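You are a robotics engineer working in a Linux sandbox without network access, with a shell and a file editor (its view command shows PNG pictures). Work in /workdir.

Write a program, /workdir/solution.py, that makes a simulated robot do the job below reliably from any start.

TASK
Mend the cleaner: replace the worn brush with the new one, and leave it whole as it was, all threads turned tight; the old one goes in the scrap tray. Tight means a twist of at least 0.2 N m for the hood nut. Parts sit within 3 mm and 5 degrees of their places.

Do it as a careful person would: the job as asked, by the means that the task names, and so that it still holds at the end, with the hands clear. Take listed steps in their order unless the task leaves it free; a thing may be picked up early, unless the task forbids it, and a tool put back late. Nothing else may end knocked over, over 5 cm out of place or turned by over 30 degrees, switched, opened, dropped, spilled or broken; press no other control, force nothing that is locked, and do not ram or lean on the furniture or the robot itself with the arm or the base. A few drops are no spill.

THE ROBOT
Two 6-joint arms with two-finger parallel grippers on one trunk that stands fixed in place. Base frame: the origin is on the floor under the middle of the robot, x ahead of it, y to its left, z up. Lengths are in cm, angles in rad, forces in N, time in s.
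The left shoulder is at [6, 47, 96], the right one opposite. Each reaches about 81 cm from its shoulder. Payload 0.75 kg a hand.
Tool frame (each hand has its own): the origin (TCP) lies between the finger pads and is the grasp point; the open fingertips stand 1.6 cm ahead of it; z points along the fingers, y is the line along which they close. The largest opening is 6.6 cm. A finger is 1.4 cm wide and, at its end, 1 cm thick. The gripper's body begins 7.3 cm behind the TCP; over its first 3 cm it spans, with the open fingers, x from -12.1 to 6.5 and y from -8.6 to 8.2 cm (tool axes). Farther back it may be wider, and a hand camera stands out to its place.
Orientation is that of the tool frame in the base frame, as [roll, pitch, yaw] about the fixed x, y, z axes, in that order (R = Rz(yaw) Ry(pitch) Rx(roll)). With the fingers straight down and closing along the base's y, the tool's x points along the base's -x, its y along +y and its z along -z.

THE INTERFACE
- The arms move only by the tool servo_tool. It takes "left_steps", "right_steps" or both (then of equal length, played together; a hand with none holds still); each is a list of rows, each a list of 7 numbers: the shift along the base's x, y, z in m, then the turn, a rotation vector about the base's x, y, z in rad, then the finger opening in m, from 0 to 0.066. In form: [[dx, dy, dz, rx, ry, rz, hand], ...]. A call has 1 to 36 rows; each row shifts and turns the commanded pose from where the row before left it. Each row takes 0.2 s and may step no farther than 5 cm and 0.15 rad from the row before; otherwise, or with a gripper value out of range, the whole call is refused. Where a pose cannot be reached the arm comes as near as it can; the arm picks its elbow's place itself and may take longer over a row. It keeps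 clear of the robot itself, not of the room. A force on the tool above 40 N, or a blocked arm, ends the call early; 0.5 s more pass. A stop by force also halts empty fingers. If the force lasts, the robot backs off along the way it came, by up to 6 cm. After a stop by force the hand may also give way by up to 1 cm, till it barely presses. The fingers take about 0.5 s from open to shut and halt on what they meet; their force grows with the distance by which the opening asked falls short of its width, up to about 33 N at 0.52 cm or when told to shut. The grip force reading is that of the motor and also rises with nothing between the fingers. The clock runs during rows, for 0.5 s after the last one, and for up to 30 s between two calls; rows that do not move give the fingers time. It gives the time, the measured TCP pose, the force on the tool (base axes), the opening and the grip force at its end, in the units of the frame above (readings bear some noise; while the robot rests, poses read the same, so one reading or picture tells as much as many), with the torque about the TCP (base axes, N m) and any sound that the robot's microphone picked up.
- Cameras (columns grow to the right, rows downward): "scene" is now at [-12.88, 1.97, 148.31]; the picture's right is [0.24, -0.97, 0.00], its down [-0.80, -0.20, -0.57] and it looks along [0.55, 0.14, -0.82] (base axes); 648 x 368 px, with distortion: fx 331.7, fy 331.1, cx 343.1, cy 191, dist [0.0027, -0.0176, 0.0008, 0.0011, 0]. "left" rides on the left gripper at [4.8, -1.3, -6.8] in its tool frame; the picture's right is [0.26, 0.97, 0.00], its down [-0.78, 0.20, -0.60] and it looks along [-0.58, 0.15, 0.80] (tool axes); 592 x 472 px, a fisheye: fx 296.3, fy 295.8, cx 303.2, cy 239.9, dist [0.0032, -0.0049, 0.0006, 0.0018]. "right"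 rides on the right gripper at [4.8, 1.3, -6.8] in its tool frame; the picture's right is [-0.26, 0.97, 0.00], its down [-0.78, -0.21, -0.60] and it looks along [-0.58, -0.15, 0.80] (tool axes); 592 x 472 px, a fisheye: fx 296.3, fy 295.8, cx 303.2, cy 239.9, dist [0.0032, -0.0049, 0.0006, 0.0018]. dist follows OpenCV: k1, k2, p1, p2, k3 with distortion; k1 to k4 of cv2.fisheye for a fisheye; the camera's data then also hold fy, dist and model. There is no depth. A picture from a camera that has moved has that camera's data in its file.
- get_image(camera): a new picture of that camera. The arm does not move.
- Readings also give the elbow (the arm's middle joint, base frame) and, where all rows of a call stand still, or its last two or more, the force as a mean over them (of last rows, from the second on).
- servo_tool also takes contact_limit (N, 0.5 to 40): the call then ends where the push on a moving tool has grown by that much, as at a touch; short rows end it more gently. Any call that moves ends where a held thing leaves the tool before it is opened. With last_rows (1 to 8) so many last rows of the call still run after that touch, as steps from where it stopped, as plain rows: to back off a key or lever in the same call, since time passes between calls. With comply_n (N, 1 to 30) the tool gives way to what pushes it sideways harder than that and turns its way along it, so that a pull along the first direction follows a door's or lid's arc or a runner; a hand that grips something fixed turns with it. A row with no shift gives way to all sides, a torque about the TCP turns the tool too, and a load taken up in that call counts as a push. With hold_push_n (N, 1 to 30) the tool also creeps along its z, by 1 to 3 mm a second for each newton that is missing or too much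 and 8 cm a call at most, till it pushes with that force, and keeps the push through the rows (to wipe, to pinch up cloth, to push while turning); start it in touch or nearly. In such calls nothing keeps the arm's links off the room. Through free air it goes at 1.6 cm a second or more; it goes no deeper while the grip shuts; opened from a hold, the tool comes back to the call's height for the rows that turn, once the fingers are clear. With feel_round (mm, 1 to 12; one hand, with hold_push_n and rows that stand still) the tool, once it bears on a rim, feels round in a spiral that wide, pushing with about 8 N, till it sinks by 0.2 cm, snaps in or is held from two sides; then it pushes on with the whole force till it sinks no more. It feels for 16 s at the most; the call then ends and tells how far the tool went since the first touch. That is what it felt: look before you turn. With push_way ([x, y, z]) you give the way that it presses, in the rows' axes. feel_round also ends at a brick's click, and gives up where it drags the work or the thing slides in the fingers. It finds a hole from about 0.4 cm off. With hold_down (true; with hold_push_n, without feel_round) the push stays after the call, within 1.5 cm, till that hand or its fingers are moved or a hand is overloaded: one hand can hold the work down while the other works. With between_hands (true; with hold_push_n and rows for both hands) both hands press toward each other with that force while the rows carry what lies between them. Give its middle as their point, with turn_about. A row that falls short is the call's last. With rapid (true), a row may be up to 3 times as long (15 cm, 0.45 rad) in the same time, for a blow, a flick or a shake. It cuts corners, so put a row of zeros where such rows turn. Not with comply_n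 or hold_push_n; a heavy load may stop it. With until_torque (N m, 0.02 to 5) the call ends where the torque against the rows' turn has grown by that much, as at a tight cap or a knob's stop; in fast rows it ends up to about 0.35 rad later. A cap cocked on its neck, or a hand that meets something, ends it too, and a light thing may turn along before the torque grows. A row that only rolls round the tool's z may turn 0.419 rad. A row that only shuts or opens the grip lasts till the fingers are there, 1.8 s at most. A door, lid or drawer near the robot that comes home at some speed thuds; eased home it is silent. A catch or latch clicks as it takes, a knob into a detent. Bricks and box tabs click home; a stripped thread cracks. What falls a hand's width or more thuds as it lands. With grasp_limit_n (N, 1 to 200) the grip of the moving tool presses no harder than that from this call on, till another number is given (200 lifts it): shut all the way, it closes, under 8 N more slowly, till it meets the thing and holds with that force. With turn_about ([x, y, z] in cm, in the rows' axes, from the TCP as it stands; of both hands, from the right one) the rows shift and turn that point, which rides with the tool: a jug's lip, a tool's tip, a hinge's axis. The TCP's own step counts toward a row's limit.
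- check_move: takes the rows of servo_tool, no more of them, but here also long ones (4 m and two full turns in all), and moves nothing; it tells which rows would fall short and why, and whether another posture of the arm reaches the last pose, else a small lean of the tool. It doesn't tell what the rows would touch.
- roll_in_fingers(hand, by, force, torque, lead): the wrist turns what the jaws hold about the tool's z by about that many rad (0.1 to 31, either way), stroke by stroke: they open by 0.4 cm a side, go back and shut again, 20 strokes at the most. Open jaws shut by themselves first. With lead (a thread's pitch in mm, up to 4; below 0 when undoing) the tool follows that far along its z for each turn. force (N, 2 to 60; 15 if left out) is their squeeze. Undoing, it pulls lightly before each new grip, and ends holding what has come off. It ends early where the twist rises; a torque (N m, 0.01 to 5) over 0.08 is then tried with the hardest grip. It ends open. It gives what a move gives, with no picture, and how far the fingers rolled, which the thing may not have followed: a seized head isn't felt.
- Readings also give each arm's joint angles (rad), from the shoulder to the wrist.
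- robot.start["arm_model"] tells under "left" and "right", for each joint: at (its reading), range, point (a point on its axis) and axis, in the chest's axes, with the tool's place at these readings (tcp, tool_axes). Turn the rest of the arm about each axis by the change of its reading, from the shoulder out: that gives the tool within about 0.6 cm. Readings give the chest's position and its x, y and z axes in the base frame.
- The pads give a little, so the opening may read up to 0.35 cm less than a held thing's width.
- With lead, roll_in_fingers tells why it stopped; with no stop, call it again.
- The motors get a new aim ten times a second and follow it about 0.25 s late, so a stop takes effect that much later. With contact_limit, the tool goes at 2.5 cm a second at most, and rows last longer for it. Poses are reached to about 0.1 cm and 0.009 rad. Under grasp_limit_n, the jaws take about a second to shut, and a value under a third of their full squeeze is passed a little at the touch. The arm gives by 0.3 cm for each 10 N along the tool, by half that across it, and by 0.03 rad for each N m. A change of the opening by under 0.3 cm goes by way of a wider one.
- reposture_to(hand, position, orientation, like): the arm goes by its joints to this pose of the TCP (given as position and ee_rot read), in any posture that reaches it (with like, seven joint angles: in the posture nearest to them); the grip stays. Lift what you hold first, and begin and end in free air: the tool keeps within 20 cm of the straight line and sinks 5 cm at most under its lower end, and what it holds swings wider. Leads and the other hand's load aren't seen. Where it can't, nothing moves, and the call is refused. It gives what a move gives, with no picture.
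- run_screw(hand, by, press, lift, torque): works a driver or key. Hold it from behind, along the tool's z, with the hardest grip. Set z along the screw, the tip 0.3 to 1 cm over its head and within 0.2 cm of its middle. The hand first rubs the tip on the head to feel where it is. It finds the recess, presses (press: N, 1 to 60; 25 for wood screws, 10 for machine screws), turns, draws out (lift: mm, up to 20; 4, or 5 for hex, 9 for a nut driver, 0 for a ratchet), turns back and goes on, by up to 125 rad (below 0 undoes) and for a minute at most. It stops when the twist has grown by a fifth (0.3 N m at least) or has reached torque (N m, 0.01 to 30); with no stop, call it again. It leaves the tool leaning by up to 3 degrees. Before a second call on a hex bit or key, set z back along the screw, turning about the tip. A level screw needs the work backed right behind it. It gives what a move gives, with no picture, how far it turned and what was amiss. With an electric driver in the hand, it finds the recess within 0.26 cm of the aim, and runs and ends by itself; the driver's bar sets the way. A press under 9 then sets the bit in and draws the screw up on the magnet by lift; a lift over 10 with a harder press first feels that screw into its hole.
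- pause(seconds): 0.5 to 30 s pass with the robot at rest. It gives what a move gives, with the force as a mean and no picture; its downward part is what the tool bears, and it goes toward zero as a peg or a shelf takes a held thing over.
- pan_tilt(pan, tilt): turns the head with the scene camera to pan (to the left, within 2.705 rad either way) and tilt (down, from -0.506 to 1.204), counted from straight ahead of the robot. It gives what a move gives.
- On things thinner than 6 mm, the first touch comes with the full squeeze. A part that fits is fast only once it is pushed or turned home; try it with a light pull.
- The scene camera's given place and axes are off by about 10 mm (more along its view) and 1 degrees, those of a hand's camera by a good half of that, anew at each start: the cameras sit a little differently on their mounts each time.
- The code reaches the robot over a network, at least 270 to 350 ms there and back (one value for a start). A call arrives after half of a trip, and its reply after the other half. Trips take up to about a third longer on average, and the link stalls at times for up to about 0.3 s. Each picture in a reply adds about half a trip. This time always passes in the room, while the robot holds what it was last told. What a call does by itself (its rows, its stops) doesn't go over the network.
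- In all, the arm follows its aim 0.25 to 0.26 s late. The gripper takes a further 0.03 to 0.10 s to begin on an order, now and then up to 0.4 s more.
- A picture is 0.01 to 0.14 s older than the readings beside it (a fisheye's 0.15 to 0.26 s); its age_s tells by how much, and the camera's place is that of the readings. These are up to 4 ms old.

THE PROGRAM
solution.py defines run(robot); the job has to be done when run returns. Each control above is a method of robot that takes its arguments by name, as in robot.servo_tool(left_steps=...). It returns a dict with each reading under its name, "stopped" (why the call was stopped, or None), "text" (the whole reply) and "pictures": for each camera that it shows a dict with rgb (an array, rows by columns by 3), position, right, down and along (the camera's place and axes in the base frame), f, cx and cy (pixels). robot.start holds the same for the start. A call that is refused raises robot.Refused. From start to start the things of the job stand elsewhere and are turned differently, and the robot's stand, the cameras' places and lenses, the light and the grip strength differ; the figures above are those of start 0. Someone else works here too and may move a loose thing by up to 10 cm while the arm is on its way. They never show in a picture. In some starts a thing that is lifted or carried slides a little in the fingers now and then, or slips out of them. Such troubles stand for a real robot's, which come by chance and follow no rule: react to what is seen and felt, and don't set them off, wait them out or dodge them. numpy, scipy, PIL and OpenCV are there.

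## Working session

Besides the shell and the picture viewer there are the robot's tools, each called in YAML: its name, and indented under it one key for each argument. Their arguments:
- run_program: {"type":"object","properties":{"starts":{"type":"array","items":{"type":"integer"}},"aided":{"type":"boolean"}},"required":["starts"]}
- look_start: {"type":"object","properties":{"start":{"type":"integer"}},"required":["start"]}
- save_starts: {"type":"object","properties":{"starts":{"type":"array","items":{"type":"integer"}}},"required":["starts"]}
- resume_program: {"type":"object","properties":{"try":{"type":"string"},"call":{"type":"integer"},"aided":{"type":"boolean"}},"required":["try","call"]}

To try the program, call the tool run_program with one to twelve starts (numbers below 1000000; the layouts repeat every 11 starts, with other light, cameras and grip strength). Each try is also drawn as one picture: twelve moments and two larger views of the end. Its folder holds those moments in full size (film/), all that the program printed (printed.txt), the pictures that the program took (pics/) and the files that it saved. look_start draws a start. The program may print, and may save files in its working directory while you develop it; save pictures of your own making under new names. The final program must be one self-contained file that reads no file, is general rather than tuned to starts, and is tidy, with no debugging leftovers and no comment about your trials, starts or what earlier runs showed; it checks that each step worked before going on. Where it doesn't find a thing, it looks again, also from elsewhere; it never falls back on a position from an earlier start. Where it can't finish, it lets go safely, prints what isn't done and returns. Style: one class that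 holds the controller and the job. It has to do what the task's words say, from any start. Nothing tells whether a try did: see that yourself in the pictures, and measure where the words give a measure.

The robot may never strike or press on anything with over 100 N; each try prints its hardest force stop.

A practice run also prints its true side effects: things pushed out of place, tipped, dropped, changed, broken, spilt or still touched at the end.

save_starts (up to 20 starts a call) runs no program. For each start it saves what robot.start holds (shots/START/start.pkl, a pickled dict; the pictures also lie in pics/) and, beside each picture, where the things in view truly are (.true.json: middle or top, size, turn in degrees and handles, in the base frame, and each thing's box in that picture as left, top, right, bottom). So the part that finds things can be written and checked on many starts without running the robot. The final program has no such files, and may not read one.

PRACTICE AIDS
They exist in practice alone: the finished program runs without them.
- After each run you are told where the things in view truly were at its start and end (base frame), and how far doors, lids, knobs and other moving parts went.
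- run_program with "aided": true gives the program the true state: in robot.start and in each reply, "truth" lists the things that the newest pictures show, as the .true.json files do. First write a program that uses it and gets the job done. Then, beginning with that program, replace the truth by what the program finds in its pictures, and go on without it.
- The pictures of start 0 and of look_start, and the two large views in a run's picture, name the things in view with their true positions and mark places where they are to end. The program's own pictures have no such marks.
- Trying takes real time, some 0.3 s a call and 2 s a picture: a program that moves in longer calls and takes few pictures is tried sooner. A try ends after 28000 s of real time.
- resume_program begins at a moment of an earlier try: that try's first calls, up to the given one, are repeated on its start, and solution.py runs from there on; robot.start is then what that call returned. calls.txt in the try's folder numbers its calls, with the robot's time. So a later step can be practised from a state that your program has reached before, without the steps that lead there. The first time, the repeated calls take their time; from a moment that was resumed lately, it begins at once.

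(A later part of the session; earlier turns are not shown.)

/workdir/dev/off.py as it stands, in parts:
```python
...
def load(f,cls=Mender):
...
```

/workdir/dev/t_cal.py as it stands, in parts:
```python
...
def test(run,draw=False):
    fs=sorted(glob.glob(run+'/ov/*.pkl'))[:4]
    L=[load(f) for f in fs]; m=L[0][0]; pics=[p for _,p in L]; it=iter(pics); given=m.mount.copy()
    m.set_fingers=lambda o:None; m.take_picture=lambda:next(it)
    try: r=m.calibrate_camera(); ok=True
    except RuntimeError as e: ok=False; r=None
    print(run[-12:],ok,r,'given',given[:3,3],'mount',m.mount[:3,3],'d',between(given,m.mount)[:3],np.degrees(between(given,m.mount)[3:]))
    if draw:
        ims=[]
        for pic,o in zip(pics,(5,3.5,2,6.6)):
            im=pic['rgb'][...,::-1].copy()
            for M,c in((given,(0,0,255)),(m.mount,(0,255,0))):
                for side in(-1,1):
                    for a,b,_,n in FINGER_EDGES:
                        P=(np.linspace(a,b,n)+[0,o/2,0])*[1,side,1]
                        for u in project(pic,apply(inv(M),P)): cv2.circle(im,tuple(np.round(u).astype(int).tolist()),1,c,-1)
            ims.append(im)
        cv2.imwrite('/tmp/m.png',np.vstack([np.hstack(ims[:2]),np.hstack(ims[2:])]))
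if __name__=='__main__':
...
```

```bash
cd /workdir; for r in 122 124 125 129 132; do echo "== $r"; grep "MISHAP\|!!" runs/027_start$r/log.txt | grep -v "torque grew" | cut -c1-140; done; dev/sl 027_start125 293 310
```

```text
== 122
[ 221  482.2]   !! servo_tool stopped in row 12 (left hand): the held thing left the tool; the commanded pose is now the measured one []
[ 221  485.3] MISHAP the hood left the fingers
[ 246  582.6] MISHAP the hood wasn't found
[ 270  685.8] MISHAP the hood wasn't found
[ 278  704.8] MISHAP the hand has no room at the hood
== 124
[ 329  695.6]   !! servo_tool stopped in row 11 (left hand): the held thing left the tool; the commanded pose is now the measured one []
[ 329  698.5] MISHAP the hood left the fingers
[ 509 1099.2]   !! servo_tool stopped in row 7 (left hand): the arm was blocked (hand on something outside); the commanded pose is now the m
[ 509 1101.4] MISHAP stopped in row 7 (left hand): the arm was blocked (hand on something outside); the commanded pose is now the measured o
[ 643 1394.3]   !! servo_tool stopped in row 10 (left hand): the held thing left the tool; the commanded pose is now the measured one []
== 125
[ 290  617.5] MISHAP the bridge has moved
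[ 296  630.5] MISHAP the hand has no room at the bridge
[ 299  637.1] MISHAP the hand has no room at the bridge
[ 302  641.1] MISHAP the hand has no room at the bridge
== 129
[ 183  394.1]   !! servo_tool stopped in row 9 (left hand): the held thing left the tool; the commanded pose is now the measured one []
[ 183  396.7] MISHAP the guard left the fingers
[ 251  540.1] MISHAP the worn brush left the fingers
[ 252  540.1] !! servo_tool stopped in row 1 (left hand): the held thing left the tool; the commanded pose is now the measured one []
[ 263  567.6] MISHAP the hand has no room at the worn brush
[ 266  574.2] MISHAP the hand has no room at the worn brush
[ 269  579.4] MISHAP the hand has no room at the worn brush
== 132
[ 319  692.5]   !! servo_tool stopped in row 12 (left hand): the held thing left the tool; the commanded pose is now the measured one []
[ 319  695.6] MISHAP the hood left the fingers
[ 414  883.4]   !! servo_tool stopped in row 6 (left hand): the force on the tool passed its limit at 40 N (the readings are from after the 
[ 414  886.4] MISHAP stopped in row 6 (left hand): the force on the tool passed its limit at 40 N (the readings are from after the stop); th
[ 495 1091.0]   !! servo_tool stopped in row 10 (left hand): the force on the tool passed its limit at 58 N (the readings are from after the
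[293 626.1] push 11 [-11.68 15.86 16.2 179.81 0.19] err [-0.15 0.01 0.22] F [-3.2 5.2 -1.1] gap 3.97
[293 626.1] > pick bridge
[294 627.2] fingers 4.0 {} 3.97 0.0 [-11.79 15.86 16.42 179.76 0.33]
[294 627.2] > find bridge
[295 630.5] move 3 [-11.8 15.98 16.2 -179.9 0.06] err [-0.13 -0.2 0.66] F [-3.5 3.9 -2.8] gap 3.97
[296 630.5] look m=0.78 hand [-11.94 15.75 16.92 -179.96 0.21] corr [-0. -0.03 0.07] 0.1deg
[296 630.5] try bridge bench m=0.05 [-11.97 16.06 0.07 -1.75 0.06]
[296 630.5] search 0.24 [-11.9 14.73 0. 11.56 0. ] 0.0s
[296 630.5] search 0.89 [-18.6 14. 0. -2.81 0. ] 1.6s
[296 630.5] spot bridge True m=0.96 [-18.62 13.84 0.03 -1.83 0.02]
[296 630.5] MISHAP the hand has no room at the bridge
[298 636.0] fingers 4.0 {} 3.97 0.2 [-11.96 15.59 17.31 -179.96 0.21]
[298 636.0] > pick bridge
[299 637.1] fingers 4.0 {} 3.97 0.1 [-11.95 15.63 17.31 -179.96 0.17]
[299 637.1] > find bridge
[299 637.1] MISHAP the hand has no room at the bridge
[301 640.0] fingers 4.0 {} 3.97 0.1 [-11.95 15.59 17.59 -179.95 0.27]
[301 640.0] > pick bridge
[302 641.1] fingers 4.0 {} 3.97 0.1 [-11.96 15.52 17.72 -179.95 0.17]
[302 641.1] > find bridge
[302 641.1] MISHAP the hand has no room at the bridge
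[304 643.9] fingers 4.0 {} 3.97 0.1 [-11.97 15.46 18.06 -179.95 0.27]
[304 643.9] > pick bridge
[305 645.0] fingers 4.0 {} 3.97 0.0 [-11.97 15.46 18.06 -179.95 0.27]
[305 645.0] > find bridge
[307 647.9] fingers 4.0 {} 3.97 0.0 [-12.02 15.4 18.39 -179.91 0.47]
[307 647.9] == withdraw
```

```bash
cd /workdir; dev/sl 027_start122 222 232 | cut -c1-170; ls runs/027_start122/ov/02[23]*.jpg runs/027_start129/ov/02[56]*.jpg | tr '\n' ' '; dev/sl 027_start129 250 264 | cut -c1-170
```

```text
[223 487.8] fingers 1.6 {} 1.58 0.1 [0.4 0.01 20.02 -179.64 3.66]
[224 489.2] fingers 6.6 {} 6.57 0.0 [0.4 0.01 20.02 -179.64 3.66]
[224 489.2] > retrace hood
[225 491.8] move 4 [0.35 0.02 16.2 -180. 0.8 ] err [-0.02 0.05 -0.65] F [3. -2. -0.5] gap 6.57
[226 491.8] look m=0.26 hand [0.33 0.07 15.55 179.93 0.1 ] corr [0. 0. 0.] 0.0deg
[226 491.8] try hood cleaner m=0.15 [-0.04 -0.04 4.31 0.11 0.03]
[226 491.8] > pick hood
[227 493.8] fingers 6.800000000000001 {} 6.57 0.1 [0.33 0.04 15.67 179.93 0.27]
[227 493.8] > find hood
[227 493.8] > scene_view
[228 496.0] push 3 [0.33 0.05 16.2 179.93 0.7 ] err [-0.01 0.05 -0.07] F [-7.3 5.3 -3.7] gap 6.57
[229 499.7] move 10 [20. 9. 22. -180. 0.] err [0.1 -0.07 0.62] F [-17.2 4.1 -4.8] gap 6.57
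[230 499.7] fitc m=0.47 [-53.56 37.88 74.63]
[230 499.7] search 0.41 [17.8 -5.6 0. -20.32 0. ] 7.7s
[230 499.7] spot hood False m=0.00 [0. 0. 4.3 0. 0. ]
[231 512.2] move 8 [4. 1.97 18.6 157.19 0.15] err [-0.07 0.22 -0.37] F [2.6 -2.4 -0.4] gap 6.57
[232 512.2] TRUE worn brush [(-1.77, -0.07, 6.7, 0.0, 0)]
[232 512.2] look m=0.09 hand [3.93 2.19 18.23 157.02 0.54] corr [0. 0. 0.] 0.0deg
[232 512.2] search 0.47 [9.2 -4. 0. -78.39 0. ] 3.8s
[232 512.2] try hood bench m=0.29 [8.84 -3.59 -0.03 -83.66 0.07]
[232 512.2] spot hood False m=0.29 [0. 0. 4.3 0. 0. ]
runs/027_start122/ov/0226.jpg runs/027_start122/ov/0230.jpg runs/027_start122/ov/0232.jpg runs/027_start122/ov/0234.jpg runs/027_start122/ov/0236.jpg runs/027_start122/ov/0238.jpg runs/027_start129/ov/0256.jpg runs/027_start129/ov/0259.jpg runs/027_start129/ov/0261.jpg runs/027_start129/ov/0263.jpg [250 535.3] TRUE worn brush [(-1.77, 0.07, 6.8, 0.0, 1)]
[250 536.6] fingers 0 {} 1.44 33.1 [-1.39 0.06 9.35 179.8 0.26]
[251 540.1] push 9 [-1.41 0.27 19.55 179.81 2.25] err [-0.04 0. -0.13] F [13.6 -10.8 2.6] gap 0.0
[251 540.1] MISHAP the worn brush left the fingers
[252 540.1] !! servo_tool stopped in row 1 (left hand): the held thing left the tool; the commanded pose is now the measured one []
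[253 542.5] fingers 1.6 {} 1.6 0.1 [-1.4 0.23 19.54 179.92 2.42]
[254 544.0] fingers 6.6 {} 6.58 0.1 [-1.41 0.36 19.63 179.92 2.07]
[254 544.0] > retrace worn brush
[255 546.5] move 4 [-1.38 0.01 16.2 -180. 0.43] err [0. 0.08 0.17] F [-6.5 5. -2.4] gap 6.58
[256 546.5] look m=0.90 hand [-1.37 0.11 16.4 -179.8 0.32] corr [-0. 0.03 0.03] 0.1deg
[256 546.5] try worn brush cleaner m=0.07 [-1.79 -0.04 4.39 -0. 0.02]
[256 546.5] > pick worn brush
[257 548.5] fingers 3.1 {} 3.07 0.0 [-1.37 0.09 16.4 -179.8 0.37]
[257 548.5] > find worn brush
[257 548.5] > scene_view
[258 552.3] move 10 [20. 9. 22. -180. 0.] err [-0.01 0.06 -0.24] F [13.2 -3.6 2.3] gap 3.07
[259 552.3] fitc m=0.92 [-51.83 39.31 75.9 ]
[259 552.3] search 0.68 [-3.6 15.2 0. 0. 0. ] 0.1s
[259 552.3] try worn brush bench m=0.46 [-3.87 15.46 -0. 0. 0.01]
[259 552.3] spot worn brush True m=0.46 [-3.87 15.46 -0. 0. 0.01]
[260 560.6] move 19 [-3.87 15.35 16.17 90.01 11.46] err [0.04 -0.16 0.22] F [2.7 -1.7 -2.3] gap 3.07
[261 560.6] look m=0.90 hand [-3.85 15.18 16.29 89.81 12.06] corr [-0.02 -0.02 -0.1 ] 0.1deg
[261 560.6] try worn brush bench m=0.17 [-3.87 15.7 -0. 0.01 0.02]
[261 560.6] search 0.45 [-3.87 14.71 0. 0. 0. ] 0.0s
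[261 560.6] try worn brush bench m=0.13 [-3.76 14.86 0.01 -0. 0.03]
[261 560.6] search 0.52 [-4.8 12.8 0. 0. 0. ] 0.1s
[261 560.6] try worn brush bench m=0.14 [-4.65 12.76 0. 0. 0.02]
[261 560.6] spot worn brush False m=0.17 [-3.87 15.46 -0. 0. 0.01]
[262 567.6] move 19 [3.99 1.98 18.6 160.13 0.13] err [-0.05 0.02 0.03] F [1.4 0.1 -0.6] gap 3.07
[263 567.6] look m=0.92 hand [3.94 2.03 18.73 160.11 0.48] corr [-0. 0.03 0.1 ] 0.2deg
[263 567.6] try worn brush bench m=0.25 [-4.01 15.32 0.01 0. 0.01]
[263 567.6] search 0.00 [-4.25 14.82 0. 0. 0. ] 0.0s
[263 567.6] search 0.48 [-1.2 5.6 0. 0. 0. ] 0.1s
[263 567.6] try worn brush bench m=0.61 [-1.12 5.32 0.01 0.02 0.01]
[263 567.6] spot worn brush True m=0.61 [-1.12 5.32 0.01 0.02 0.01]
[263 567.6] MISHAP the hand has no room at the worn brush
```

```bash
cd /workdir; cat > dev/raw.py <<'EOF'
import sys,pickle,cv2,numpy as np
# raw.py cols RUN:call ...   montage of raw pictures
cols=int(sys.argv[1]); ims=[]
for a in sys.argv[2:]:
    r,c=a.split(':'); d=pickle.load(open(f'/workdir/runs/{r}/ov/{int(c):04d}.pkl','rb')); im=cv2.imdecode(d['png'],1)[...,::-1]
    im=(255*(im/255.)**.75).astype(np.uint8); o=np.zeros((472,648,3),np.uint8); o[:im.shape[0],:im.shape[1]]=im
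    cv2.putText(o,a,(3,14),0,.45,(0,255,255)); ims.append(o)
while len(ims)%cols: ims.append(0*ims[0])
cv2.imwrite('/tmp/m.png',np.vstack([np.hstack(ims[i:i+cols]) for i in range(0,len(ims),cols)]))
EOF
python3 dev/raw.py 3 027_start122:226 027_start122:230 027_start122:232 027_start129:256 027_start129:259 027_start129:263
```

```text
(no output)
```

View /tmp/m.png

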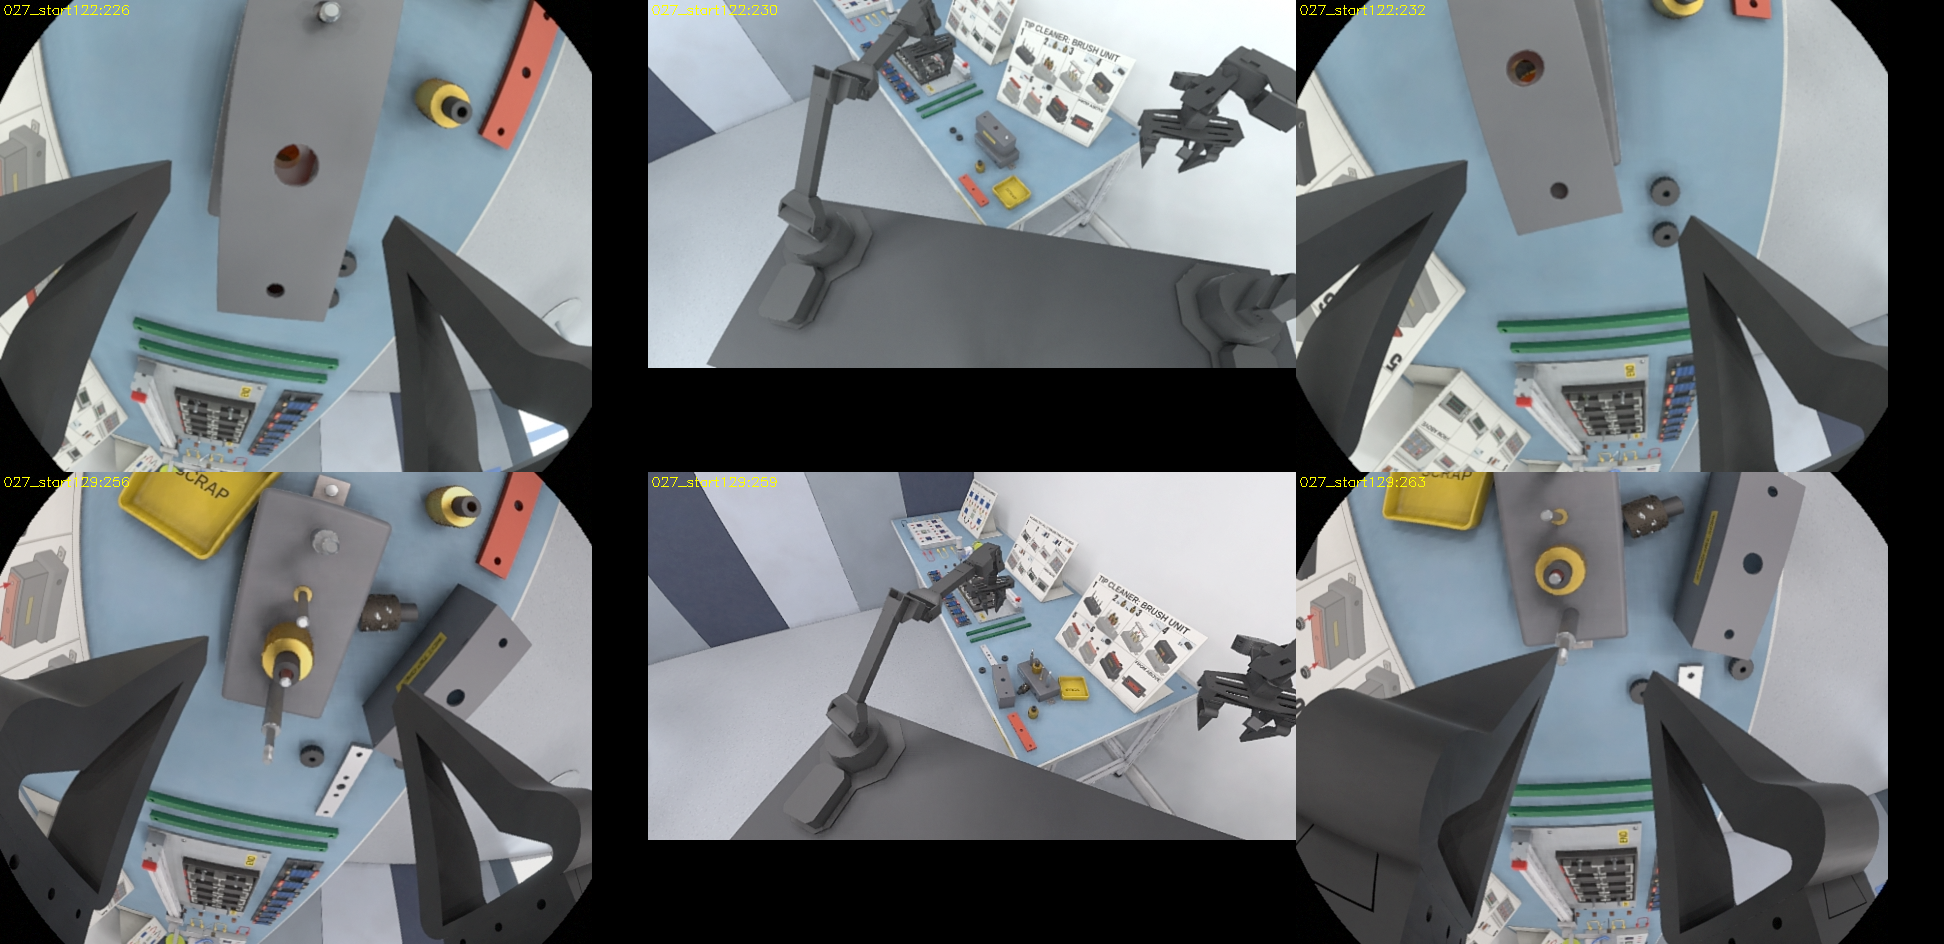

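```bash
cd /workdir; dev/sl 027_start124 500 516 | cut -c1-190; echo ...; dev/sl 027_start124 636 650 | cut -c1-190
```

```text
[500 1077.5] look m=0.80 hand [-2.44 0.32 13.41 -120.12 1.3 ] corr [0.02 0.01 -0. ] 0.0deg
[501 1080.9] move 5 [-5.58 0.05 13.31 -119.14 0.11] err [3.13 0.43 0.09] F [8.7 3.1 -0.5] gap 4.06
[502 1083.6] move 5 [-5.58 0.05 13.31 -119.14 0.11] err [3.12 0.47 0.09] F [16.4 -1.2 3.9] gap 4.02
[503 1083.6] TRUE hood nut [(-19.16, 10.96, 0.7, 44.0, 0), (-5.59, 0.07, 11.9, 98.0, 0)]
[503 1086.4] move 5 [-5.58 0.05 13.31 -119.14 0.11] err [3.02 0.48 0.13] F [3. 10. -1.2] gap 4.05
[504 1089.2] move 5 [-5.58 0.05 13.31 -119.14 0.11] err [3.02 0.54 -0.02] F [-2.1 16.2 -2.7] gap 4.02
[505 1091.8] move 5 [-5.58 0.05 13.31 -119.14 0.11] err [2.95 0.48 0.03] F [3.8 12. 0. ] gap 4.02
[506 1094.3] move 4 [-5.58 0.05 13.31 -119.14 0.11] err [2.91 0.52 -0.01] F [-2.8 19.4 -1.8] gap 4.0
[507 1096.8] move 4 [-5.58 0.05 13.31 -119.14 0.11] err [2.91 0.46 0.05] F [10. 12.5 2.5] gap 4.01
[508 1099.2] move 4 [-5.58 0.05 13.31 -119.14 0.11] err [2.84 0.37 0.09] F [-1.8 22.5 -1.1] gap 4.01
[509 1099.2] !! servo_tool stopped in row 7 (left hand): the arm was blocked (hand on something outside); the commanded pose is now the measured one []
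[509 1101.4] move 4 [-5.58 0.05 13.31 -119.14 0.11] err [3.07 0.65 0.16] F [-12.8 10.9 -1.9] gap 4.12
[509 1101.4] MISHAP stopped in row 7 (left hand): the arm was blocked (hand on something outside); the commanded pose is now the measured one
[511 1103.9] fingers 4.1 {} 4.12 0.0 [-2.5 0.61 13.55 -116.93 2.07]
[512 1106.4] push 4 [-2.5 0.61 16.2 -116.93 2.07] err [-0.11 -0.08 -0.65] F [2.5 -1.7 -1.8] gap 4.12
[512 1106.4] > tighten nut
[513 1107.6] fingers 4.1 {} 4.12 0.0 [-2.6 0.48 15.61 -116.93 1.95]
[514 1109.8] push 3 [-2.6 0.48 16.2 -116.93 1.95] err [-0.13 -0.2 0.01] F [-0.3 -1. 1. ] gap 4.12
[515 1112.1] move 3 [-5.58 0.05 16.2 -119.14 0.11] err [-0.35 -0.24 -0.41] F [8.7 -7.9 1.1] gap 4.12
[516 1114.3] move 3 [-5.58 0.05 15.31 -119.14 0.11] err [0.23 0.03 -0.08] F [11.9 -9.3 1. ] gap 4.12
...
[636 1381.6] move 3 [4.59 0.53 13.51 -32.74 1.84] err [0.17 -0.11 0.16] F [5.5 -2. -0.1] gap 4.1
[637 1385.3] roll 2.5 {} ->2.480 [4.79 0.17 13.66 -109.71 1.27] twist -0.05 gap 4.11
[638 1385.3] look m=0.91 hand [4.81 0.19 13.63 -109.65 1.22] corr [0.02 0.02 -0.03] 0.1deg
[639 1388.4] move 3 [5.61 0.05 13.31 -107.35 0.13] err [-0.01 0.03 0.17] F [-8.1 4.6 -2.1] gap 4.09
[640 1390.7] move 3 [5.61 0.05 13.31 -107.35 0.13] err [-0.11 -0.09 0.05] F [-0.8 -0.5 -0.8] gap 4.09
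[641 1393.1] move 3 [5.61 0.05 13.31 -107.35 0.13] err [0.07 0.04 -0.03] F [0.1 0.2 -1.8] gap 4.09
[642 1394.3] fingers 0 {} 2.4 32.3 [5.61 0.06 13.29 -107.27 0.72]
[643 1394.3] !! servo_tool stopped in row 10 (left hand): the held thing left the tool; the commanded pose is now the measured one []
[643 1394.3] TRUE hood nut [(5.59, 0.07, 11.9, 80.0, 0), (-5.59, 0.07, 11.9, 98.0, 0)]
[643 1397.5] roll -2.5 {'until_torque': 0.14} ->0.876 [7.62 0.07 13.59 159.6 3.61] twist -0.01 gap 0.0
[643 1397.5] > turn_tight
[644 1398.8] roll 0.836 {} ->0.843 [7.59 0.02 13.7 157.73 3.49] twist 0.03 gap 0.0
[645 1400.1] roll 0.7959999999999999 {} ->0.799 [7.6 -0. 13.85 155.23 3.49] twist -0.03 gap 0.0
[646 1401.6] roll 0.7559999999999999 {} ->0.766 [7.67 0.03 13.8 153.3 3.72] twist 0.04 gap 0.0
[647 1403.0] roll 0.7159999999999999 {} ->0.723 [7.68 -0.01 13.8 150.83 3.72] twist 0.03 gap 0.0
[648 1404.2] roll 0.6759999999999998 {} ->0.693 [7.73 0.01 13.74 149.07 3.89] twist 0.07 gap 0.0
[649 1405.4] roll 0.6359999999999998 {} ->0.648 [7.78 0.03 13.86 146.66 3.72] twist 0.01 gap 0.0
[650 1406.7] roll 0.5959999999999998 {} ->0.614 [7.73 0.01 13.86 144.56 3.9 ] twist 0.08 gap 0.0
```

```bash
cd /workdir; dev/sl 027_start132 405 420 | cut -c1-190; echo ...;  dev/sl 027_start132 484 502 | cut -c1-190; grep -B6 -A2 "40 N" runs/027_start134/log.txt | cut -c1-220 | head -12
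```

```text
[405 865.6] TRUE hood nut [(-16.12, 15.84, 0.7, 43.0, 0), (-11.1, 14.78, 0.8, 71.0, 0)]
[405 866.9] fingers 0 {} 2.34 32.9 [-10.88 14.84 2.12 -179.65 0.19]
[406 871.8] push 12 [-10.88 14.84 16.63 -179.65 0.19] err [-0.01 -0.04 0.05] F [0.2 -0.4 -1.2] gap 2.34
[407 871.8] look m=0.88 hand [-10.88 14.84 16.67 -179.71 0.08] corr [0. 0.03 -0.01] 0.0deg held m=0.87 [0.11 0.01 2.07] [-1.66 0.39] at [-10.99 14.85 14.59 -119.72 1.74]
[407 871.8] > start_thread nut
[408 876.8] move 12 [-5.55 0.03 16.67 -120.31 1.7 ] err [-0.01 -0.09 0.23] F [-3.8 1.6 -2. ] gap 2.34
[408 876.8] > align
[409 876.8] look m=0.90 hand [-5.55 -0.08 16.92 -120.1 0.73] corr [0.01 -0.02 0.01] 0.1deg held m=0.89 [0.09 0.01 2.07] [-0.51 0.43] at [-5.6 -0.13 14.85 -60.12 0.18]
[410 880.3] move 4 [-5.54 0.05 14.57 -120.3 0.67] err [-0.15 0.02 0.18] F [-8.7 6. -2.4] gap 2.34
[411 880.3] look m=0.94 hand [-5.68 0.05 14.77 -120.09 0.59] corr [0.02 -0.02 0.03] 0.1deg held m=0.84 [0.09 0.01 2.07] [-0.37 0.55] at [-5.76 -0.02 12.7 -60.1 0.65]
[412 883.4] move 3 [-5.54 0.05 14.57 -120.3 0.66] err [-0.03 -0.04 0.14] F [-7.5 5.5 -2.7] gap 2.34
[413 883.4] look m=0.90 hand [-5.59 0.01 14.72 -120.56 0.69] corr [-0.01 -0. 0.01] 0.0deg held m=0.94 [0.07 0. 2.09] [0.29 0.69] at [-5.65 -0.03 12.63 -60.58 0.12]
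[414 883.4] !! servo_tool stopped in row 6 (left hand): the force on the tool passed its limit at 40 N (the readings are from after the stop); the commanded pose is now the measured one []
[414 886.4] push 6 [-5.54 0.05 13.14 -120.29 0.75] err [-0.02 -0.08 0.8 ] F [-0.1 -0.4 0. ] gap 2.34
[414 886.4] MISHAP stopped in row 6 (left hand): the force on the tool passed its limit at 40 N (the readings are from after the stop); the commanded pose is now the measured one
[415 888.9] push 4 [-5.56 -0.03 16.69 -120.39 1.02] err [-0.02 0.09 -0.2 ] F [3. -1.8 -0.2] gap 2.34
[415 888.9] > start_thread nut
[416 891.2] move 3 [-5.54 0.05 16.69 -120.4 0.75] err [0.09 0.09 -0.34] F [-4.6 3.5 -2.7] gap 2.34
[416 891.2] > align
[417 891.2] look m=0.86 hand [-5.43 0.17 16.34 -120.3 0.93] corr [0.01 0.03 -0. ] 0.1deg held m=0.87 [0.06 0.01 2.08] [-1.21 0.61] at [-5.5 0.15 14.26 -60.3 1.15]
[418 894.7] move 4 [-5.57 -0.01 14.58 -120.42 1.35] err [0.14 -0.12 0.06] F [-7.6 6.2 -2.4] gap 2.34
[419 894.7] look m=0.97 hand [-5.42 -0.14 14.64 -120.26 1.32] corr [0. -0.01 0.01] 0.0deg held m=0.92 [0.05 0.01 2.09] [-1.15 0.61] at [-5.46 -0.13 12.56 -60.26 0.23]
[420 897.8] move 3 [-5.57 -0.01 14.59 -120.42 1.3 ] err [-0.02 -0.04 0. ] F [2. -0.8 -0.6] gap 2.34
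...
[485 1068.1] fingers 4.1 {} 4.13 0.2 [-5.66 0.03 13.47 -45.08 1.77]
[486 1070.4] move 3 [-5.66 0.03 13.87 -45.08 1.77] err [-0.04 0.02 -0.22] F [11.1 -8.8 0.4] gap 4.13
[487 1074.2] roll 2.5 {} ->2.491 [-5.68 -0.14 14.48 -121.09 1.84] twist -0.06 gap 4.13
[488 1074.2] look m=0.94 hand [-5.67 -0.14 14.45 -121.04 1.8 ] corr [0.02 0. -0.03] 0.1deg
[489 1077.7] move 3 [-5.55 0.04 13.31 -120.38 0.39] err [0.08 -0.02 -0.02] F [2.5 -1.6 -0.3] gap 4.13
[490 1079.0] fingers 0 {} 2.39 33.0 [-5.52 0. 13.34 -120.49 0.38]
[491 1079.0] TRUE hood nut [(-16.12, 15.84, 0.7, 43.0, 0), (-5.59, 0.07, 11.9, 87.0, 0)]
[491 1085.5] roll -2.5 {'until_torque': 0.14} ->-2.436 [-4.91 -0.47 13.25 -42.5 2.73] twist 0.53 gap 2.32
[493 1088.7] fingers 4.1 {} 4.11 0.0 [-4.88 -0.56 13.24 -42.74 3.27]
[494 1091.0] move 3 [-4.88 -0.56 13.64 -42.74 3.27] err [-0.04 -0.02 -0.27] F [7.9 -5.2 -0.1] gap 4.11
[495 1091.0] !! servo_tool stopped in row 10 (left hand): the force on the tool passed its limit at 58 N (the readings are from after the stop); the commanded pose is now the measured one []
[495 1093.8] roll 2.5 {} ->0.220 [-4.91 1.93 13.13 109.06 3.76] twist -0.03 gap 4.14
[496 1093.8] look m=0.88 hand [-4.9 1.98 13.12 108.84 3.88] corr [0.01 0.05 -0.01] 0.3deg
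[497 1093.8] TRUE brush hood [(0.07, -0.07, 7.3, 0.0, 0)]
[497 1093.8] TRUE splash guard [(0.14, 0.14, 10.8, 0.0, 0)]
[497 1093.8] TRUE hood nut [(-16.12, 15.84, 0.7, 43.0, 0), (-5.59, 0.07, 11.9, -163.0, 0)]
[497 1102.7] move 31 [-5.54 0.02 13.3 -120.58 0.4 ] err [0.38 0.19 -0.41] F [3.9 -3.8 -3.5] gap 4.02
[498 1105.0] move 3 [-5.54 0.02 13.3 -120.58 0.4 ] err [0.31 0.13 0.22] F [6.3 -4. 0.1] gap 4.02
[499 1107.3] move 3 [-5.54 0.02 13.3 -120.58 0.4 ] err [0.23 0.08 0.18] F [-5.4 5.2 -2.5] gap 4.02
[500 1109.5] move 3 [-5.54 0.02 13.3 -120.58 0.4 ] err [0.02 0.05 0.18] F [6.8 -5.2 -0.3] gap 4.02
[501 1110.8] fingers 0 {} 2.32 32.9 [-5.52 0.07 13.52 -120.5 0.45]
[501 1110.8] > turn_tight
[502 1110.8] TRUE hood nut [(-16.12, 15.84, 0.7, 43.0, 0), (-5.59, 0.07, 11.9, -165.0, 0)]
[502 1112.1] roll 2.4600002467538387 {} ->2.464 [-5.52 0.07 13.52 -122.62 0.43] twist 0.07 gap 2.32
[ 461  970.1] > start_thread nut
[ 462  976.2]   move 18 [   5.63    0.17   16.6  -114.37    3.73] err [ 0.12  0.08 -0.22] dq [ 0.38  0.49  6.42 -7.64 -3.93  5.46] F [ 16.7 -10.3   2.3] gap 2.36
[ 462  976.2]   > align
[ 463  976.2]     look m=0.88 hand [   5.75    0.24   16.34 -114.41    3.46] corr [ 0.   -0.   -0.03] 0.3deg held m=0.91 [0.07 0.01 1.98] [-1.21  0.14] at [  5.73   0.06  14.37 -69.3    4.57]
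[ 464  980.2]     move 4 [   5.6     0.14   14.48 -114.39    2.43] err [-0.04 -0.03  0.22] dq [ 1.75 -3.75  0.06 -2.91  0.41  1.37] F [ 8.2 -5.5  1.3] gap 2.36
[ 465  980.2]     look m=0.96 hand [   5.57    0.11   14.67 -114.37    2.63] corr [ 0.01  0.   -0.02] 0.1deg held m=0.86 [0.09 0.01 1.97] [-1.4   0.18] at [  5.58  -0.04  12.71 -69.32   3.73]
[ 466  980.2]   !! servo_tool stopped in row 6 (left hand): the force on the tool passed its limit at 40 N (the readings are from after the stop); the commanded pose is now the measured one []
[ 466  982.9]   push 6 [   5.61    0.12   13.02 -114.38    1.72] err [ 0.09 -0.03  0.69] dq [ -0.82 -13.88   4.06  -1.64  -0.49   1.43] F [ 17.3 -11.3   4.9] gap 2.35
[ 466  982.9] MISHAP stopped in row 6 (left hand): the force on the tool passed its limit at 40 N (the readings are from after the stop); the commanded pose is now the measured one
[ 467  985.4] push 4 [   5.68    0.15   16.6  -114.31    3.84] err [ 0.03  0.06 -0.33] dq [-0.05  7.66 -4.09 -1.9   4.32  0.72] F [11.7 -7.8  0.1] gap 2.35
[ 467  985.4] > start_thread nut
```

```bash
cd /workdir; dev/sl 027_start124 470 500 | grep -v TRUE| cut -c1-150; echo ...; dev/sl 027_start124 517 545 | grep -v TRUE| cut -c1-150 | head -30; echo ...; dev/sl 027_start124 612 636 | cut -c1-150;  echo ...; dev/sl 027_start124 650 675 | grep -v TRUE | cut -c1-150
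```

```text
[470 1003.9] roll -2.5 {'until_torque': 0.14} ->-2.456 [-5.71 -0. 13.77 -45.5 3.7 ] twist 0.09 gap 2.37
[472 1006.6] fingers 4.1 {} 4.05 0.0 [-5.61 0.04 13.79 -44.89 5.64]
[473 1008.9] move 3 [-5.61 0.04 14.19 -44.89 5.64] err [0.13 0.12 -0.24] F [-2.1 0.7 -1.3] gap 4.05
[474 1012.6] roll 2.5 {} ->2.492 [-5.33 0. 13.53 -122.57 4.99] twist -0.02 gap 4.05
[475 1012.6] look m=0.88 hand [-5.37 -0.01 13.55 -122.6 4.97] corr [-0.04 -0.01 0.02] 0.0deg
[476 1016.0] move 4 [-5.58 0.05 13.55 -119.2 0.12] err [-0. -0.06 -0.59] F [11.3 -8.6 -2. ] gap 4.05
[477 1018.3] move 3 [-5.58 0.05 13.55 -119.2 0.12] err [-0.05 0.03 -0.22] F [-4. 3.7 -3.5] gap 4.05
[478 1019.5] fingers 0 {} 2.41 33.4 [-5.58 -0. 13.38 -119.28 0.53]
[479 1027.6] roll -2.5 {'until_torque': 0.14} ->-2.489 [-5.6 -0.04 13.34 -45.23 1.05] twist -0.01 gap 2.41
[481 1030.1] fingers 4.1 {} 4.11 0.1 [-5.65 -0. 13.44 -45.16 1.43]
[482 1032.5] move 3 [-5.65 -0. 13.84 -45.16 1.43] err [0.05 -0.1 0.3 ] F [9.9 -7.4 0.3] gap 4.11
[483 1036.2] roll 2.5 {} ->2.498 [-5.47 -0.03 13.44 -119.45 0.78] twist 0.05 gap 4.11
[484 1036.2] look m=0.91 hand [-5.46 -0.01 13.42 -119.4 0.84] corr [0.01 0.02 -0.03] 0.1deg
[485 1038.2] fingers 0 {} 2.33 32.9 [-5.53 0.12 13.36 -119.29 1.14]
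[486 1044.3] roll -2.5 {'until_torque': 0.14} ->-2.489 [-5.7 -0. 13.39 -45.46 2.21] twist 0.05 gap 2.35
[488 1046.9] fingers 4.1 {} 4.06 0.0 [-5.67 0.05 13.43 -45.47 2.73]
[489 1049.1] move 3 [-5.67 0.05 13.83 -45.47 2.73] err [0.04 -0.06 0.38] F [-7. 6.6 -2. ] gap 4.06
[490 1052.8] roll 2.5 {} ->2.496 [-5.47 0.06 13.3 -119.52 2.24] twist 0.07 gap 4.06
[491 1052.8] look m=0.81 hand [-5.46 0.06 13.3 -119.5 2.28] corr [0.01 0. 0. ] 0.1deg
[492 1056.0] move 3 [-5.58 0.05 13.39 -119.13 0.11] err [-0.12 -0.11 -0.05] F [1.2 -1.4 -0.1] gap 4.06
[493 1058.3] move 3 [-5.58 0.05 13.39 -119.13 0.11] err [-0.14 0.02 -0.14] F [0.8 -1.1 -3.4] gap 4.06
[494 1059.6] fingers 0 {} 2.39 33.1 [-5.53 0.03 13.31 -118.97 0.64]
[495 1068.8] roll -2.5 {'until_torque': 0.14} ->-2.452 [-4.68 -0.85 13.38 -42.2 1.76] twist 0.37 gap 1.82
[497 1071.3] fingers 4.1 {} 4.13 0.1 [-4.68 -0.84 13.44 -41.79 1.33]
[498 1073.7] move 3 [-4.68 -0.84 13.84 -41.79 1.33] err [0.04 -0.07 0.38] F [-2.6 1.3 -2.7] gap 4.13
[499 1077.5] roll 2.5 {} ->2.435 [-2.46 0.31 13.41 -120.13 1.29] twist -0.63 gap 4.25
[500 1077.5] look m=0.80 hand [-2.44 0.32 13.41 -120.12 1.3 ] corr [0.02 0.01 -0. ] 0.0deg
...
[517 1114.3] look m=0.85 hand [-5.34 0.09 15.23 -118.77 0.21] corr [0. 0.01 -0. ] 0.0deg
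[518 1117.8] move 4 [-5.58 0.05 13.31 -119.14 0.11] err [-0.02 -0.03 0.14] F [-1.4 0.3 -1.1] gap 4.12
[519 1119.1] fingers 0 {} 2.38 33.6 [-5.6 -0.02 13.45 -119.36 0.26]
[520 1119.1] !! servo_tool stopped in row 4 (left hand): the torque grew by the amount asked; the commanded pose is now the measured one []
[520 1120.8] roll -2.5 {'until_torque': 0.14} ->2.367 [-5.63 -0.03 13.49 -126.72 0.55] twist -0.40 gap 2.36
[520 1120.8] > turn_tight
[521 1122.1] roll 2.327 {} ->2.375 [-5.63 -0.01 13.38 -126.26 0.44] twist 0.05 gap 2.36
[522 1123.4] roll 2.287 {} ->2.372 [-5.63 -0.01 13.38 -126.44 0.44] twist 0.34 gap 2.36
[523 1124.6] roll 2.247 {} ->2.340 [-5.63 -0.01 13.38 -128.27 0.44] twist 0.40 gap 2.36
[525 1127.1] fingers 4.1 {} 4.16 0.1 [-5.63 -0.01 13.38 -125.63 0.44]
[526 1129.6] push 4 [-5.63 -0.01 16.2 -125.63 0.44] err [0.03 0.07 -0.49] F [-4.1 3.1 -4. ] gap 4.16
[526 1129.6] == step 13
[526 1129.6] > pick nut
[527 1130.6] fingers 4.1 {} 4.16 0.0 [-5.6 0.03 15.74 -123.2 0.37]
[527 1130.6] > find nut
[528 1134.7] move 11 [-19.06 10.98 16.2 179.75 0.03] err [0.12 0.15 -0.04] F [-0.2 0.7 -0.3] gap 4.16
[529 1134.7] look m=0.50 hand [-18.92 11.15 16.14 -177.62 1.58] corr [0.01 0.02 -0.02] 0.1deg
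[529 1134.7] spot nut True m=0.92 [-19.14 10.78 0.05 -150.25 0.05]
[530 1138.0] move 3 [-19.09 10.78 16.2 179.75 0.05] err [0.05 0.16 -0.19] F [1.6 -2.4 -0.8] gap 4.16
[531 1141.2] move 7 [-19.09 10.78 4.25 179.75 0.05] err [0.01 -0.01 -0.11] F [1.6 -3.2 -0.7] gap 4.16
[532 1141.2] look m=0.50 hand [-19.08 10.72 4.17 179.42 0.05] corr [-0. -0.05 0.03] 0.1deg
[532 1141.2] spot nut True m=0.89 [-19.16 10.92 0.09 -150.19 0.07]
[533 1144.4] move 3 [-19.11 10.92 3.69 179.81 0.07] err [0.06 -0.03 0.06] F [-0.9 -0.3 -2. ] gap 4.16
[534 1147.0] move 4 [-19.11 10.92 2.19 179.81 0.07] err [0.06 -0.04 0.02] F [0.3 -2.6 -3.6] gap 4.16
[535 1148.2] fingers 0 {} 2.35 33.3 [-19.07 10.9 2.21 179.62 0.22]
[536 1152.3] push 12 [-19.07 10.9 16.72 179.62 0.22] err [0.13 0.05 0.06] F [0.7 -1.4 -1.2] gap 2.35
[537 1152.3] look m=0.50 hand [-18.94 10.97 16.77 179.67 0.24] corr [0.01 0.02 -0.01] 0.1deg held m=0.88 [-0.01 0.03 2.17] [0.4 0.42] at [-18.93 10.98
[537 1152.3] > start_thread nut
[538 1157.4] move 13 [5.64 -0.01 16.77 -107.46 0.59] err [-0.04 -0.31 0.17] F [-9.2 4.2 -2.3] gap 2.35
[538 1157.4] > align
...
[612 1316.6] move 3 [5.61 0.05 13.55 -107.41 0.12] err [0.26 0.14 -0.08] F [12.4 -5.9 0.7] gap 4.04
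[613 1318.9] move 3 [5.61 0.05 13.55 -107.41 0.12] err [-0.14 -0.02 -0.08] F [10.1 -5.1 0.9] gap 4.04
[614 1321.3] move 3 [5.61 0.05 13.55 -107.41 0.12] err [-0.09 0.03 -0.32] F [10.9 -5.7 -1.6] gap 4.04
[615 1323.5] move 3 [5.61 0.05 13.55 -107.41 0.12] err [0.04 0.11 0. ] F [4.8 -3.2 0.1] gap 4.04
[616 1324.8] fingers 0 {} 2.38 33.0 [5.65 0.16 13.56 -107.42 0.28]
[617 1324.8] TRUE hood nut [(5.59, 0.07, 12.0, -154.0, 0), (-5.59, 0.07, 11.9, 98.0, 0)]
[617 1333.1] roll -2.5 {'until_torque': 0.14} ->-2.482 [5.41 0.14 13.44 -33.36 2.2 ] twist 0.03 gap 2.38
[619 1335.6] fingers 4.1 {} 4.11 0.1 [5.41 0.19 13.33 -33.36 4.21]
[620 1338.0] move 3 [5.41 0.19 13.73 -33.36 4.21] err [0.03 -0. -0.12] F [12.4 -6.4 1.6] gap 4.11
[621 1341.8] roll 2.5 {} ->2.489 [5.37 0.09 13.85 -108.53 3.5 ] twist -0.01 gap 4.11
[622 1341.8] look m=0.94 hand [5.39 0.1 13.8 -108.5 3.46] corr [0.02 0.01 -0.04] 0.1deg
[623 1345.0] move 3 [5.61 0.05 13.47 -107.39 0.13] err [-0.02 0.03 -0.04] F [12.1 -6.9 -0.3] gap 4.11
[624 1345.0] TRUE hood nut [(5.59, 0.07, 12.0, -152.0, 0), (-5.59, 0.07, 11.9, 98.0, 0)]
[624 1346.4] fingers 0 {} 2.36 33.4 [5.63 0.15 13.29 -107.25 0.7 ]
[625 1346.4] TRUE hood nut [(5.59, 0.07, 11.9, -78.0, 0), (-5.59, 0.07, 11.9, 98.0, 0)]
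[625 1353.7] roll -2.5 {'until_torque': 0.14} ->-2.482 [5.54 0.15 13.21 -33.22 2. ] twist -0.01 gap 2.36
[626 1353.7] TRUE hood nut [(5.59, 0.07, 11.9, -79.0, 0), (-5.59, 0.07, 11.9, 98.0, 0)]
[627 1356.3] fingers 4.1 {} 4.06 0.1 [5.51 0.06 13.09 -33.09 3.66]
[628 1358.5] move 3 [5.51 0.06 13.49 -33.09 3.66] err [0.04 0.09 -0.25] F [13.6 -6.3 -0.6] gap 4.06
[629 1362.2] roll 2.5 {} ->2.491 [5.49 -0.07 13.63 -108.38 2.63] twist -0.01 gap 4.06
[630 1362.2] look m=0.87 hand [5.48 -0.1 13.68 -108.38 2.68] corr [-0.01 -0.03 0.05] 0.1deg
[631 1365.3] move 3 [5.61 0.05 13.39 -107.38 0.13] err [-0. 0.06 0.02] F [0.8 -0.7 -1.3] gap 4.06
[632 1365.3] TRUE hood nut [(5.59, 0.07, 11.9, -78.0, 0), (-5.59, 0.07, 11.9, 98.0, 0)]
[632 1366.7] fingers 0 {} 2.41 33.3 [5.71 0.15 13.41 -107.24 0.87]
[633 1366.7] TRUE hood nut [(5.59, 0.07, 11.9, 77.0, 0), (-5.59, 0.07, 11.9, 98.0, 0)]
[633 1376.7] roll -2.5 {'until_torque': 0.14} ->-2.466 [4.75 0.58 13.31 -32.73 0.55] twist 0.16 gap 2.23
[635 1379.3] fingers 4.1 {} 4.1 0.1 [4.59 0.53 13.11 -32.74 1.84]
[636 1381.6] move 3 [4.59 0.53 13.51 -32.74 1.84] err [0.17 -0.11 0.16] F [5.5 -2. -0.1] gap 4.1
...
[650 1406.7] roll 0.5959999999999998 {} ->0.614 [7.73 0.01 13.86 144.56 3.9 ] twist 0.08 gap 0.0
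[651 1411.4] roll -2.5 {'until_torque': 0.14} ->-2.440 [7.68 0.01 12.68 -32.97 7.78] twist 0.05 gap 0.0
[653 1414.0] fingers 4.1 {} 4.0 0.0 [8.51 0.3 12.3 -32.25 11.76]
[654 1415.0] fingers 4.1 {} 4.01 0.0 [8.52 0.28 12.41 -32.24 11.79]
[655 1417.8] push 5 [8.52 0.28 16.17 -32.24 11.79] err [-0. 0.15 -0.35] F [-2. 0.9 -0.8] gap 4.07
[656 1423.4] move 20 [5.61 0.05 16.2 -107.34 0.13] err [0.02 0.16 -0.18] F [-11.2 5.5 -3.9] gap 4.07
[657 1425.7] move 3 [5.61 0.05 15.3 -107.34 0.13] err [-0.04 -0.07 0.19] F [-3.1 1.1 -0.8] gap 4.07
[658 1425.7] look m=0.87 hand [5.57 -0.02 15.5 -107.49 0.37] corr [0. -0.01 0.01] 0.0deg
[659 1428.9] move 4 [5.61 0.05 13.3 -107.34 0.12] err [-0.05 -0.06 -0.13] F [4.8 -3.5 -0.2] gap 4.07
[660 1430.2] fingers 0 {} 2.38 33.2 [5.6 -0.06 13.28 -107.71 0.39]
[660 1430.2] > turn_tight
[661 1431.4] roll 2.4599999999953885 {} ->2.487 [5.58 -0.01 13.22 -108.11 0.27] twist 0.24 gap 2.38
[662 1432.7] roll 2.4199999999953885 {} ->2.442 [5.63 -0.01 13.28 -110.71 0.31] twist 0.22 gap 2.38
[663 1434.2] roll 2.3799999999953885 {} ->2.405 [5.68 0.06 13.17 -112.69 0.06] twist 0.20 gap 2.37
[664 1435.4] roll 2.3399999999953884 {} ->2.374 [5.65 0.09 13.17 -114.46 0.08] twist 0.30 gap 2.36
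[665 1436.7] roll 2.2999999999953884 {} ->2.340 [5.64 0.11 13.17 -116.41 0.13] twist 0.39 gap 2.36
[666 1438.0] roll 2.2599999999953884 {} ->2.307 [5.66 0.06 13.23 -118.3 0.03] twist 0.44 gap 2.36
[668 1440.5] fingers 4.1 {} 4.06 0.0 [5.63 0.01 13.32 -118.33 0.14]
[669 1443.0] push 4 [5.63 0.01 16.2 -118.33 0.14] err [0.01 -0.12 0.01] F [9.4 -5.5 0.6] gap 4.06
[669 1443.0] == step 14
[669 1443.0] > scene_view
[670 1447.5] move 14 [20. 9. 22. -180. 0.] err [0.26 0.1 0.12] F [-12.1 1.9 -5.6] gap 4.06
[671 1447.5] fitc m=0.82 [-59.5 32.27 75.64]
[673 1450.5] fingers 4.1 {} 4.06 0.0 [20.15 9.18 22.31 -179.99 2.94]
[673 1450.5] == withdraw
```

```bash
cd /workdir; python3 - <<'EOF'
import re,glob,numpy as np
for r in sorted(glob.glob('runs/02[57]_*')):
    L=open(r+'/log.txt').read().split('\n')
    free=[];back=[];seq=[];dur=[];cur=None;prev=0
    for l in L:
        m=re.match(r'\[ *(\d+) +([\d.]+)\].*roll (\S+) (\{.*\}) ->(\S+) .*twist (\S+) gap (\S+)',l)
        if m:
            a,k,q,t=float(m[3]),m[4],float(m[5]),float(m[6])
            if 'until' in k and q<-2.3: free.append(t)
            elif a==2.5: back.append(t)
            elif 'until' in k: seq.append([f'|{q:.1f}:'])
            elif abs(a)!=2.5 and seq: seq[-1].append(f'{t:.2f}'[1:] if t>=0 else f'{t:.2f}')
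    if free: print(r[-3:],'free %.2f+-%.2f max %.2f'%(np.median(free),np.std(free),max(free)),'back %.2f'%np.median(back),*[' '.join(s[:14]) for s in seq])
EOF
```

```text
100 free 0.05+-0.02 max 0.08 back -0.02 |-1.7: .16 .25 .32 .30 .31 .34 .37 |-0.6: .11 .22 .28 .30 .30 .35 .36
101 free 0.04+-0.02 max 0.07 back -0.02 |-0.8: .10 .37 .40 |-0.6: .11 .19 .24 .26 .25 .28 .35 .33 .38
102 free 0.04+-0.02 max 0.05 back -0.02 |-0.7: .16 .35 .31 .32 .39 |-0.7: .12 .32 .36 .36
103 free 0.04+-0.02 max 0.06 back -0.01 |-0.5: .13 .24 .27 .28 .29 .36 .35 |-0.5: .17 .21 .25 .29 .33 .37
105 free 0.04+-0.03 max 0.09 back 0.01 |-0.8: .09 .31 .44 |-0.6: .16 .21 .20 .34 .35 .41
106 free 0.03+-0.02 max 0.07 back -0.02 |-0.7: .22 .28 .26 .34 .35 .33 .35 .40 |-0.1: .07 .05 .08 .08 .08 .11 .09 |0.5: .07 .22 .26 .26 .27 .29 .38 .35
107 free 0.03+-0.01 max 0.06 back -0.02 |-0.5: .20 .25 .25 .20 .24 .28 .25 .30 .30 .32 .42 |2.0: .08 .08 .04 .08 .12 .05 .09 |-0.5: .13 .20 .26 .25 .27 .31 .32 .34 .33 .38
108 free 0.02+-0.02 max 0.05 back 0.01 |-0.6: .12 .28 .26 .27 .28 .34 .34 .35 .38 |-0.6: .14 .26 .34 .33 .37
109 free 0.04+-0.03 max 0.10 back -0.02 |-0.6: .21 .22 .29 .26 .27 .34 .36 .35 |1.6: .16 .26 .25 .32 .30 .38 .38
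124 free 0.02+-0.10 max 0.37 back -0.02 |-0.2: .10 .05 .09 .06 .05 .05 .08 |2.4: .05 .34 .40 |0.0: .05 .05 .04 .04 .08 .08 .05 |0.9: .03 -0.03 .04 .03 .07 .01 .08 .24 .22 .20 .30 .39 .44
126 free 0.06+-0.02 max 0.09 back -0.02 |-0.4: .15 .27 .29 .27 .30 .34 .37 |-0.1: .18 .20 .28 .31 .34 .34 .32 .35 .29 .24 .22 .27 .31
127 free 0.04+-0.03 max 0.08 back -0.01 |-0.6: .17 .25 .32 .37 .30 .46 |-0.6: .16 .30 .22 .30 .33 .32 .38 .31 .37 .30 .28 .30 .24
128 free 0.04+-0.08 max 0.09 back -0.01 |-0.5: .15 .24 .25 .30 .31 .33 .34 .36 .14 .19 .23 .24 .31
130 free 0.03+-0.02 max 0.08 back -0.02 |-0.5: .17 .25 .25 .29 .31 .31 .34 .33 .40 |-0.6: .21 .19 .22 .26 .27 .23 .32 .33 .35 .39
131 free 0.06+-0.02 max 0.09 back -0.01 |-0.6: .11 .30 .24 .33 .31 .38 .37 |0.1: .12 .18 .25 .26 .27 .31 .37 .38
132 free 0.04+-0.15 max 0.53 back -0.02 |1.0: .05 .28 .35 .32 .37 .42 |-0.6: .23 .28 .28 .26 .36 .36
134 free 0.05+-0.02 max 0.09 back -0.01 |-0.6: .16 .23 .23 .26 .29 .31 .34 .39 |-0.5: .20 .25 .26 .29 .28 .31 .36 .39
135 free 0.04+-0.02 max 0.08 back -0.02 |-0.6: .14 .28 .29 .33 .39 |-0.6: .17 .31 .27 .34 .28 .36 .45
```

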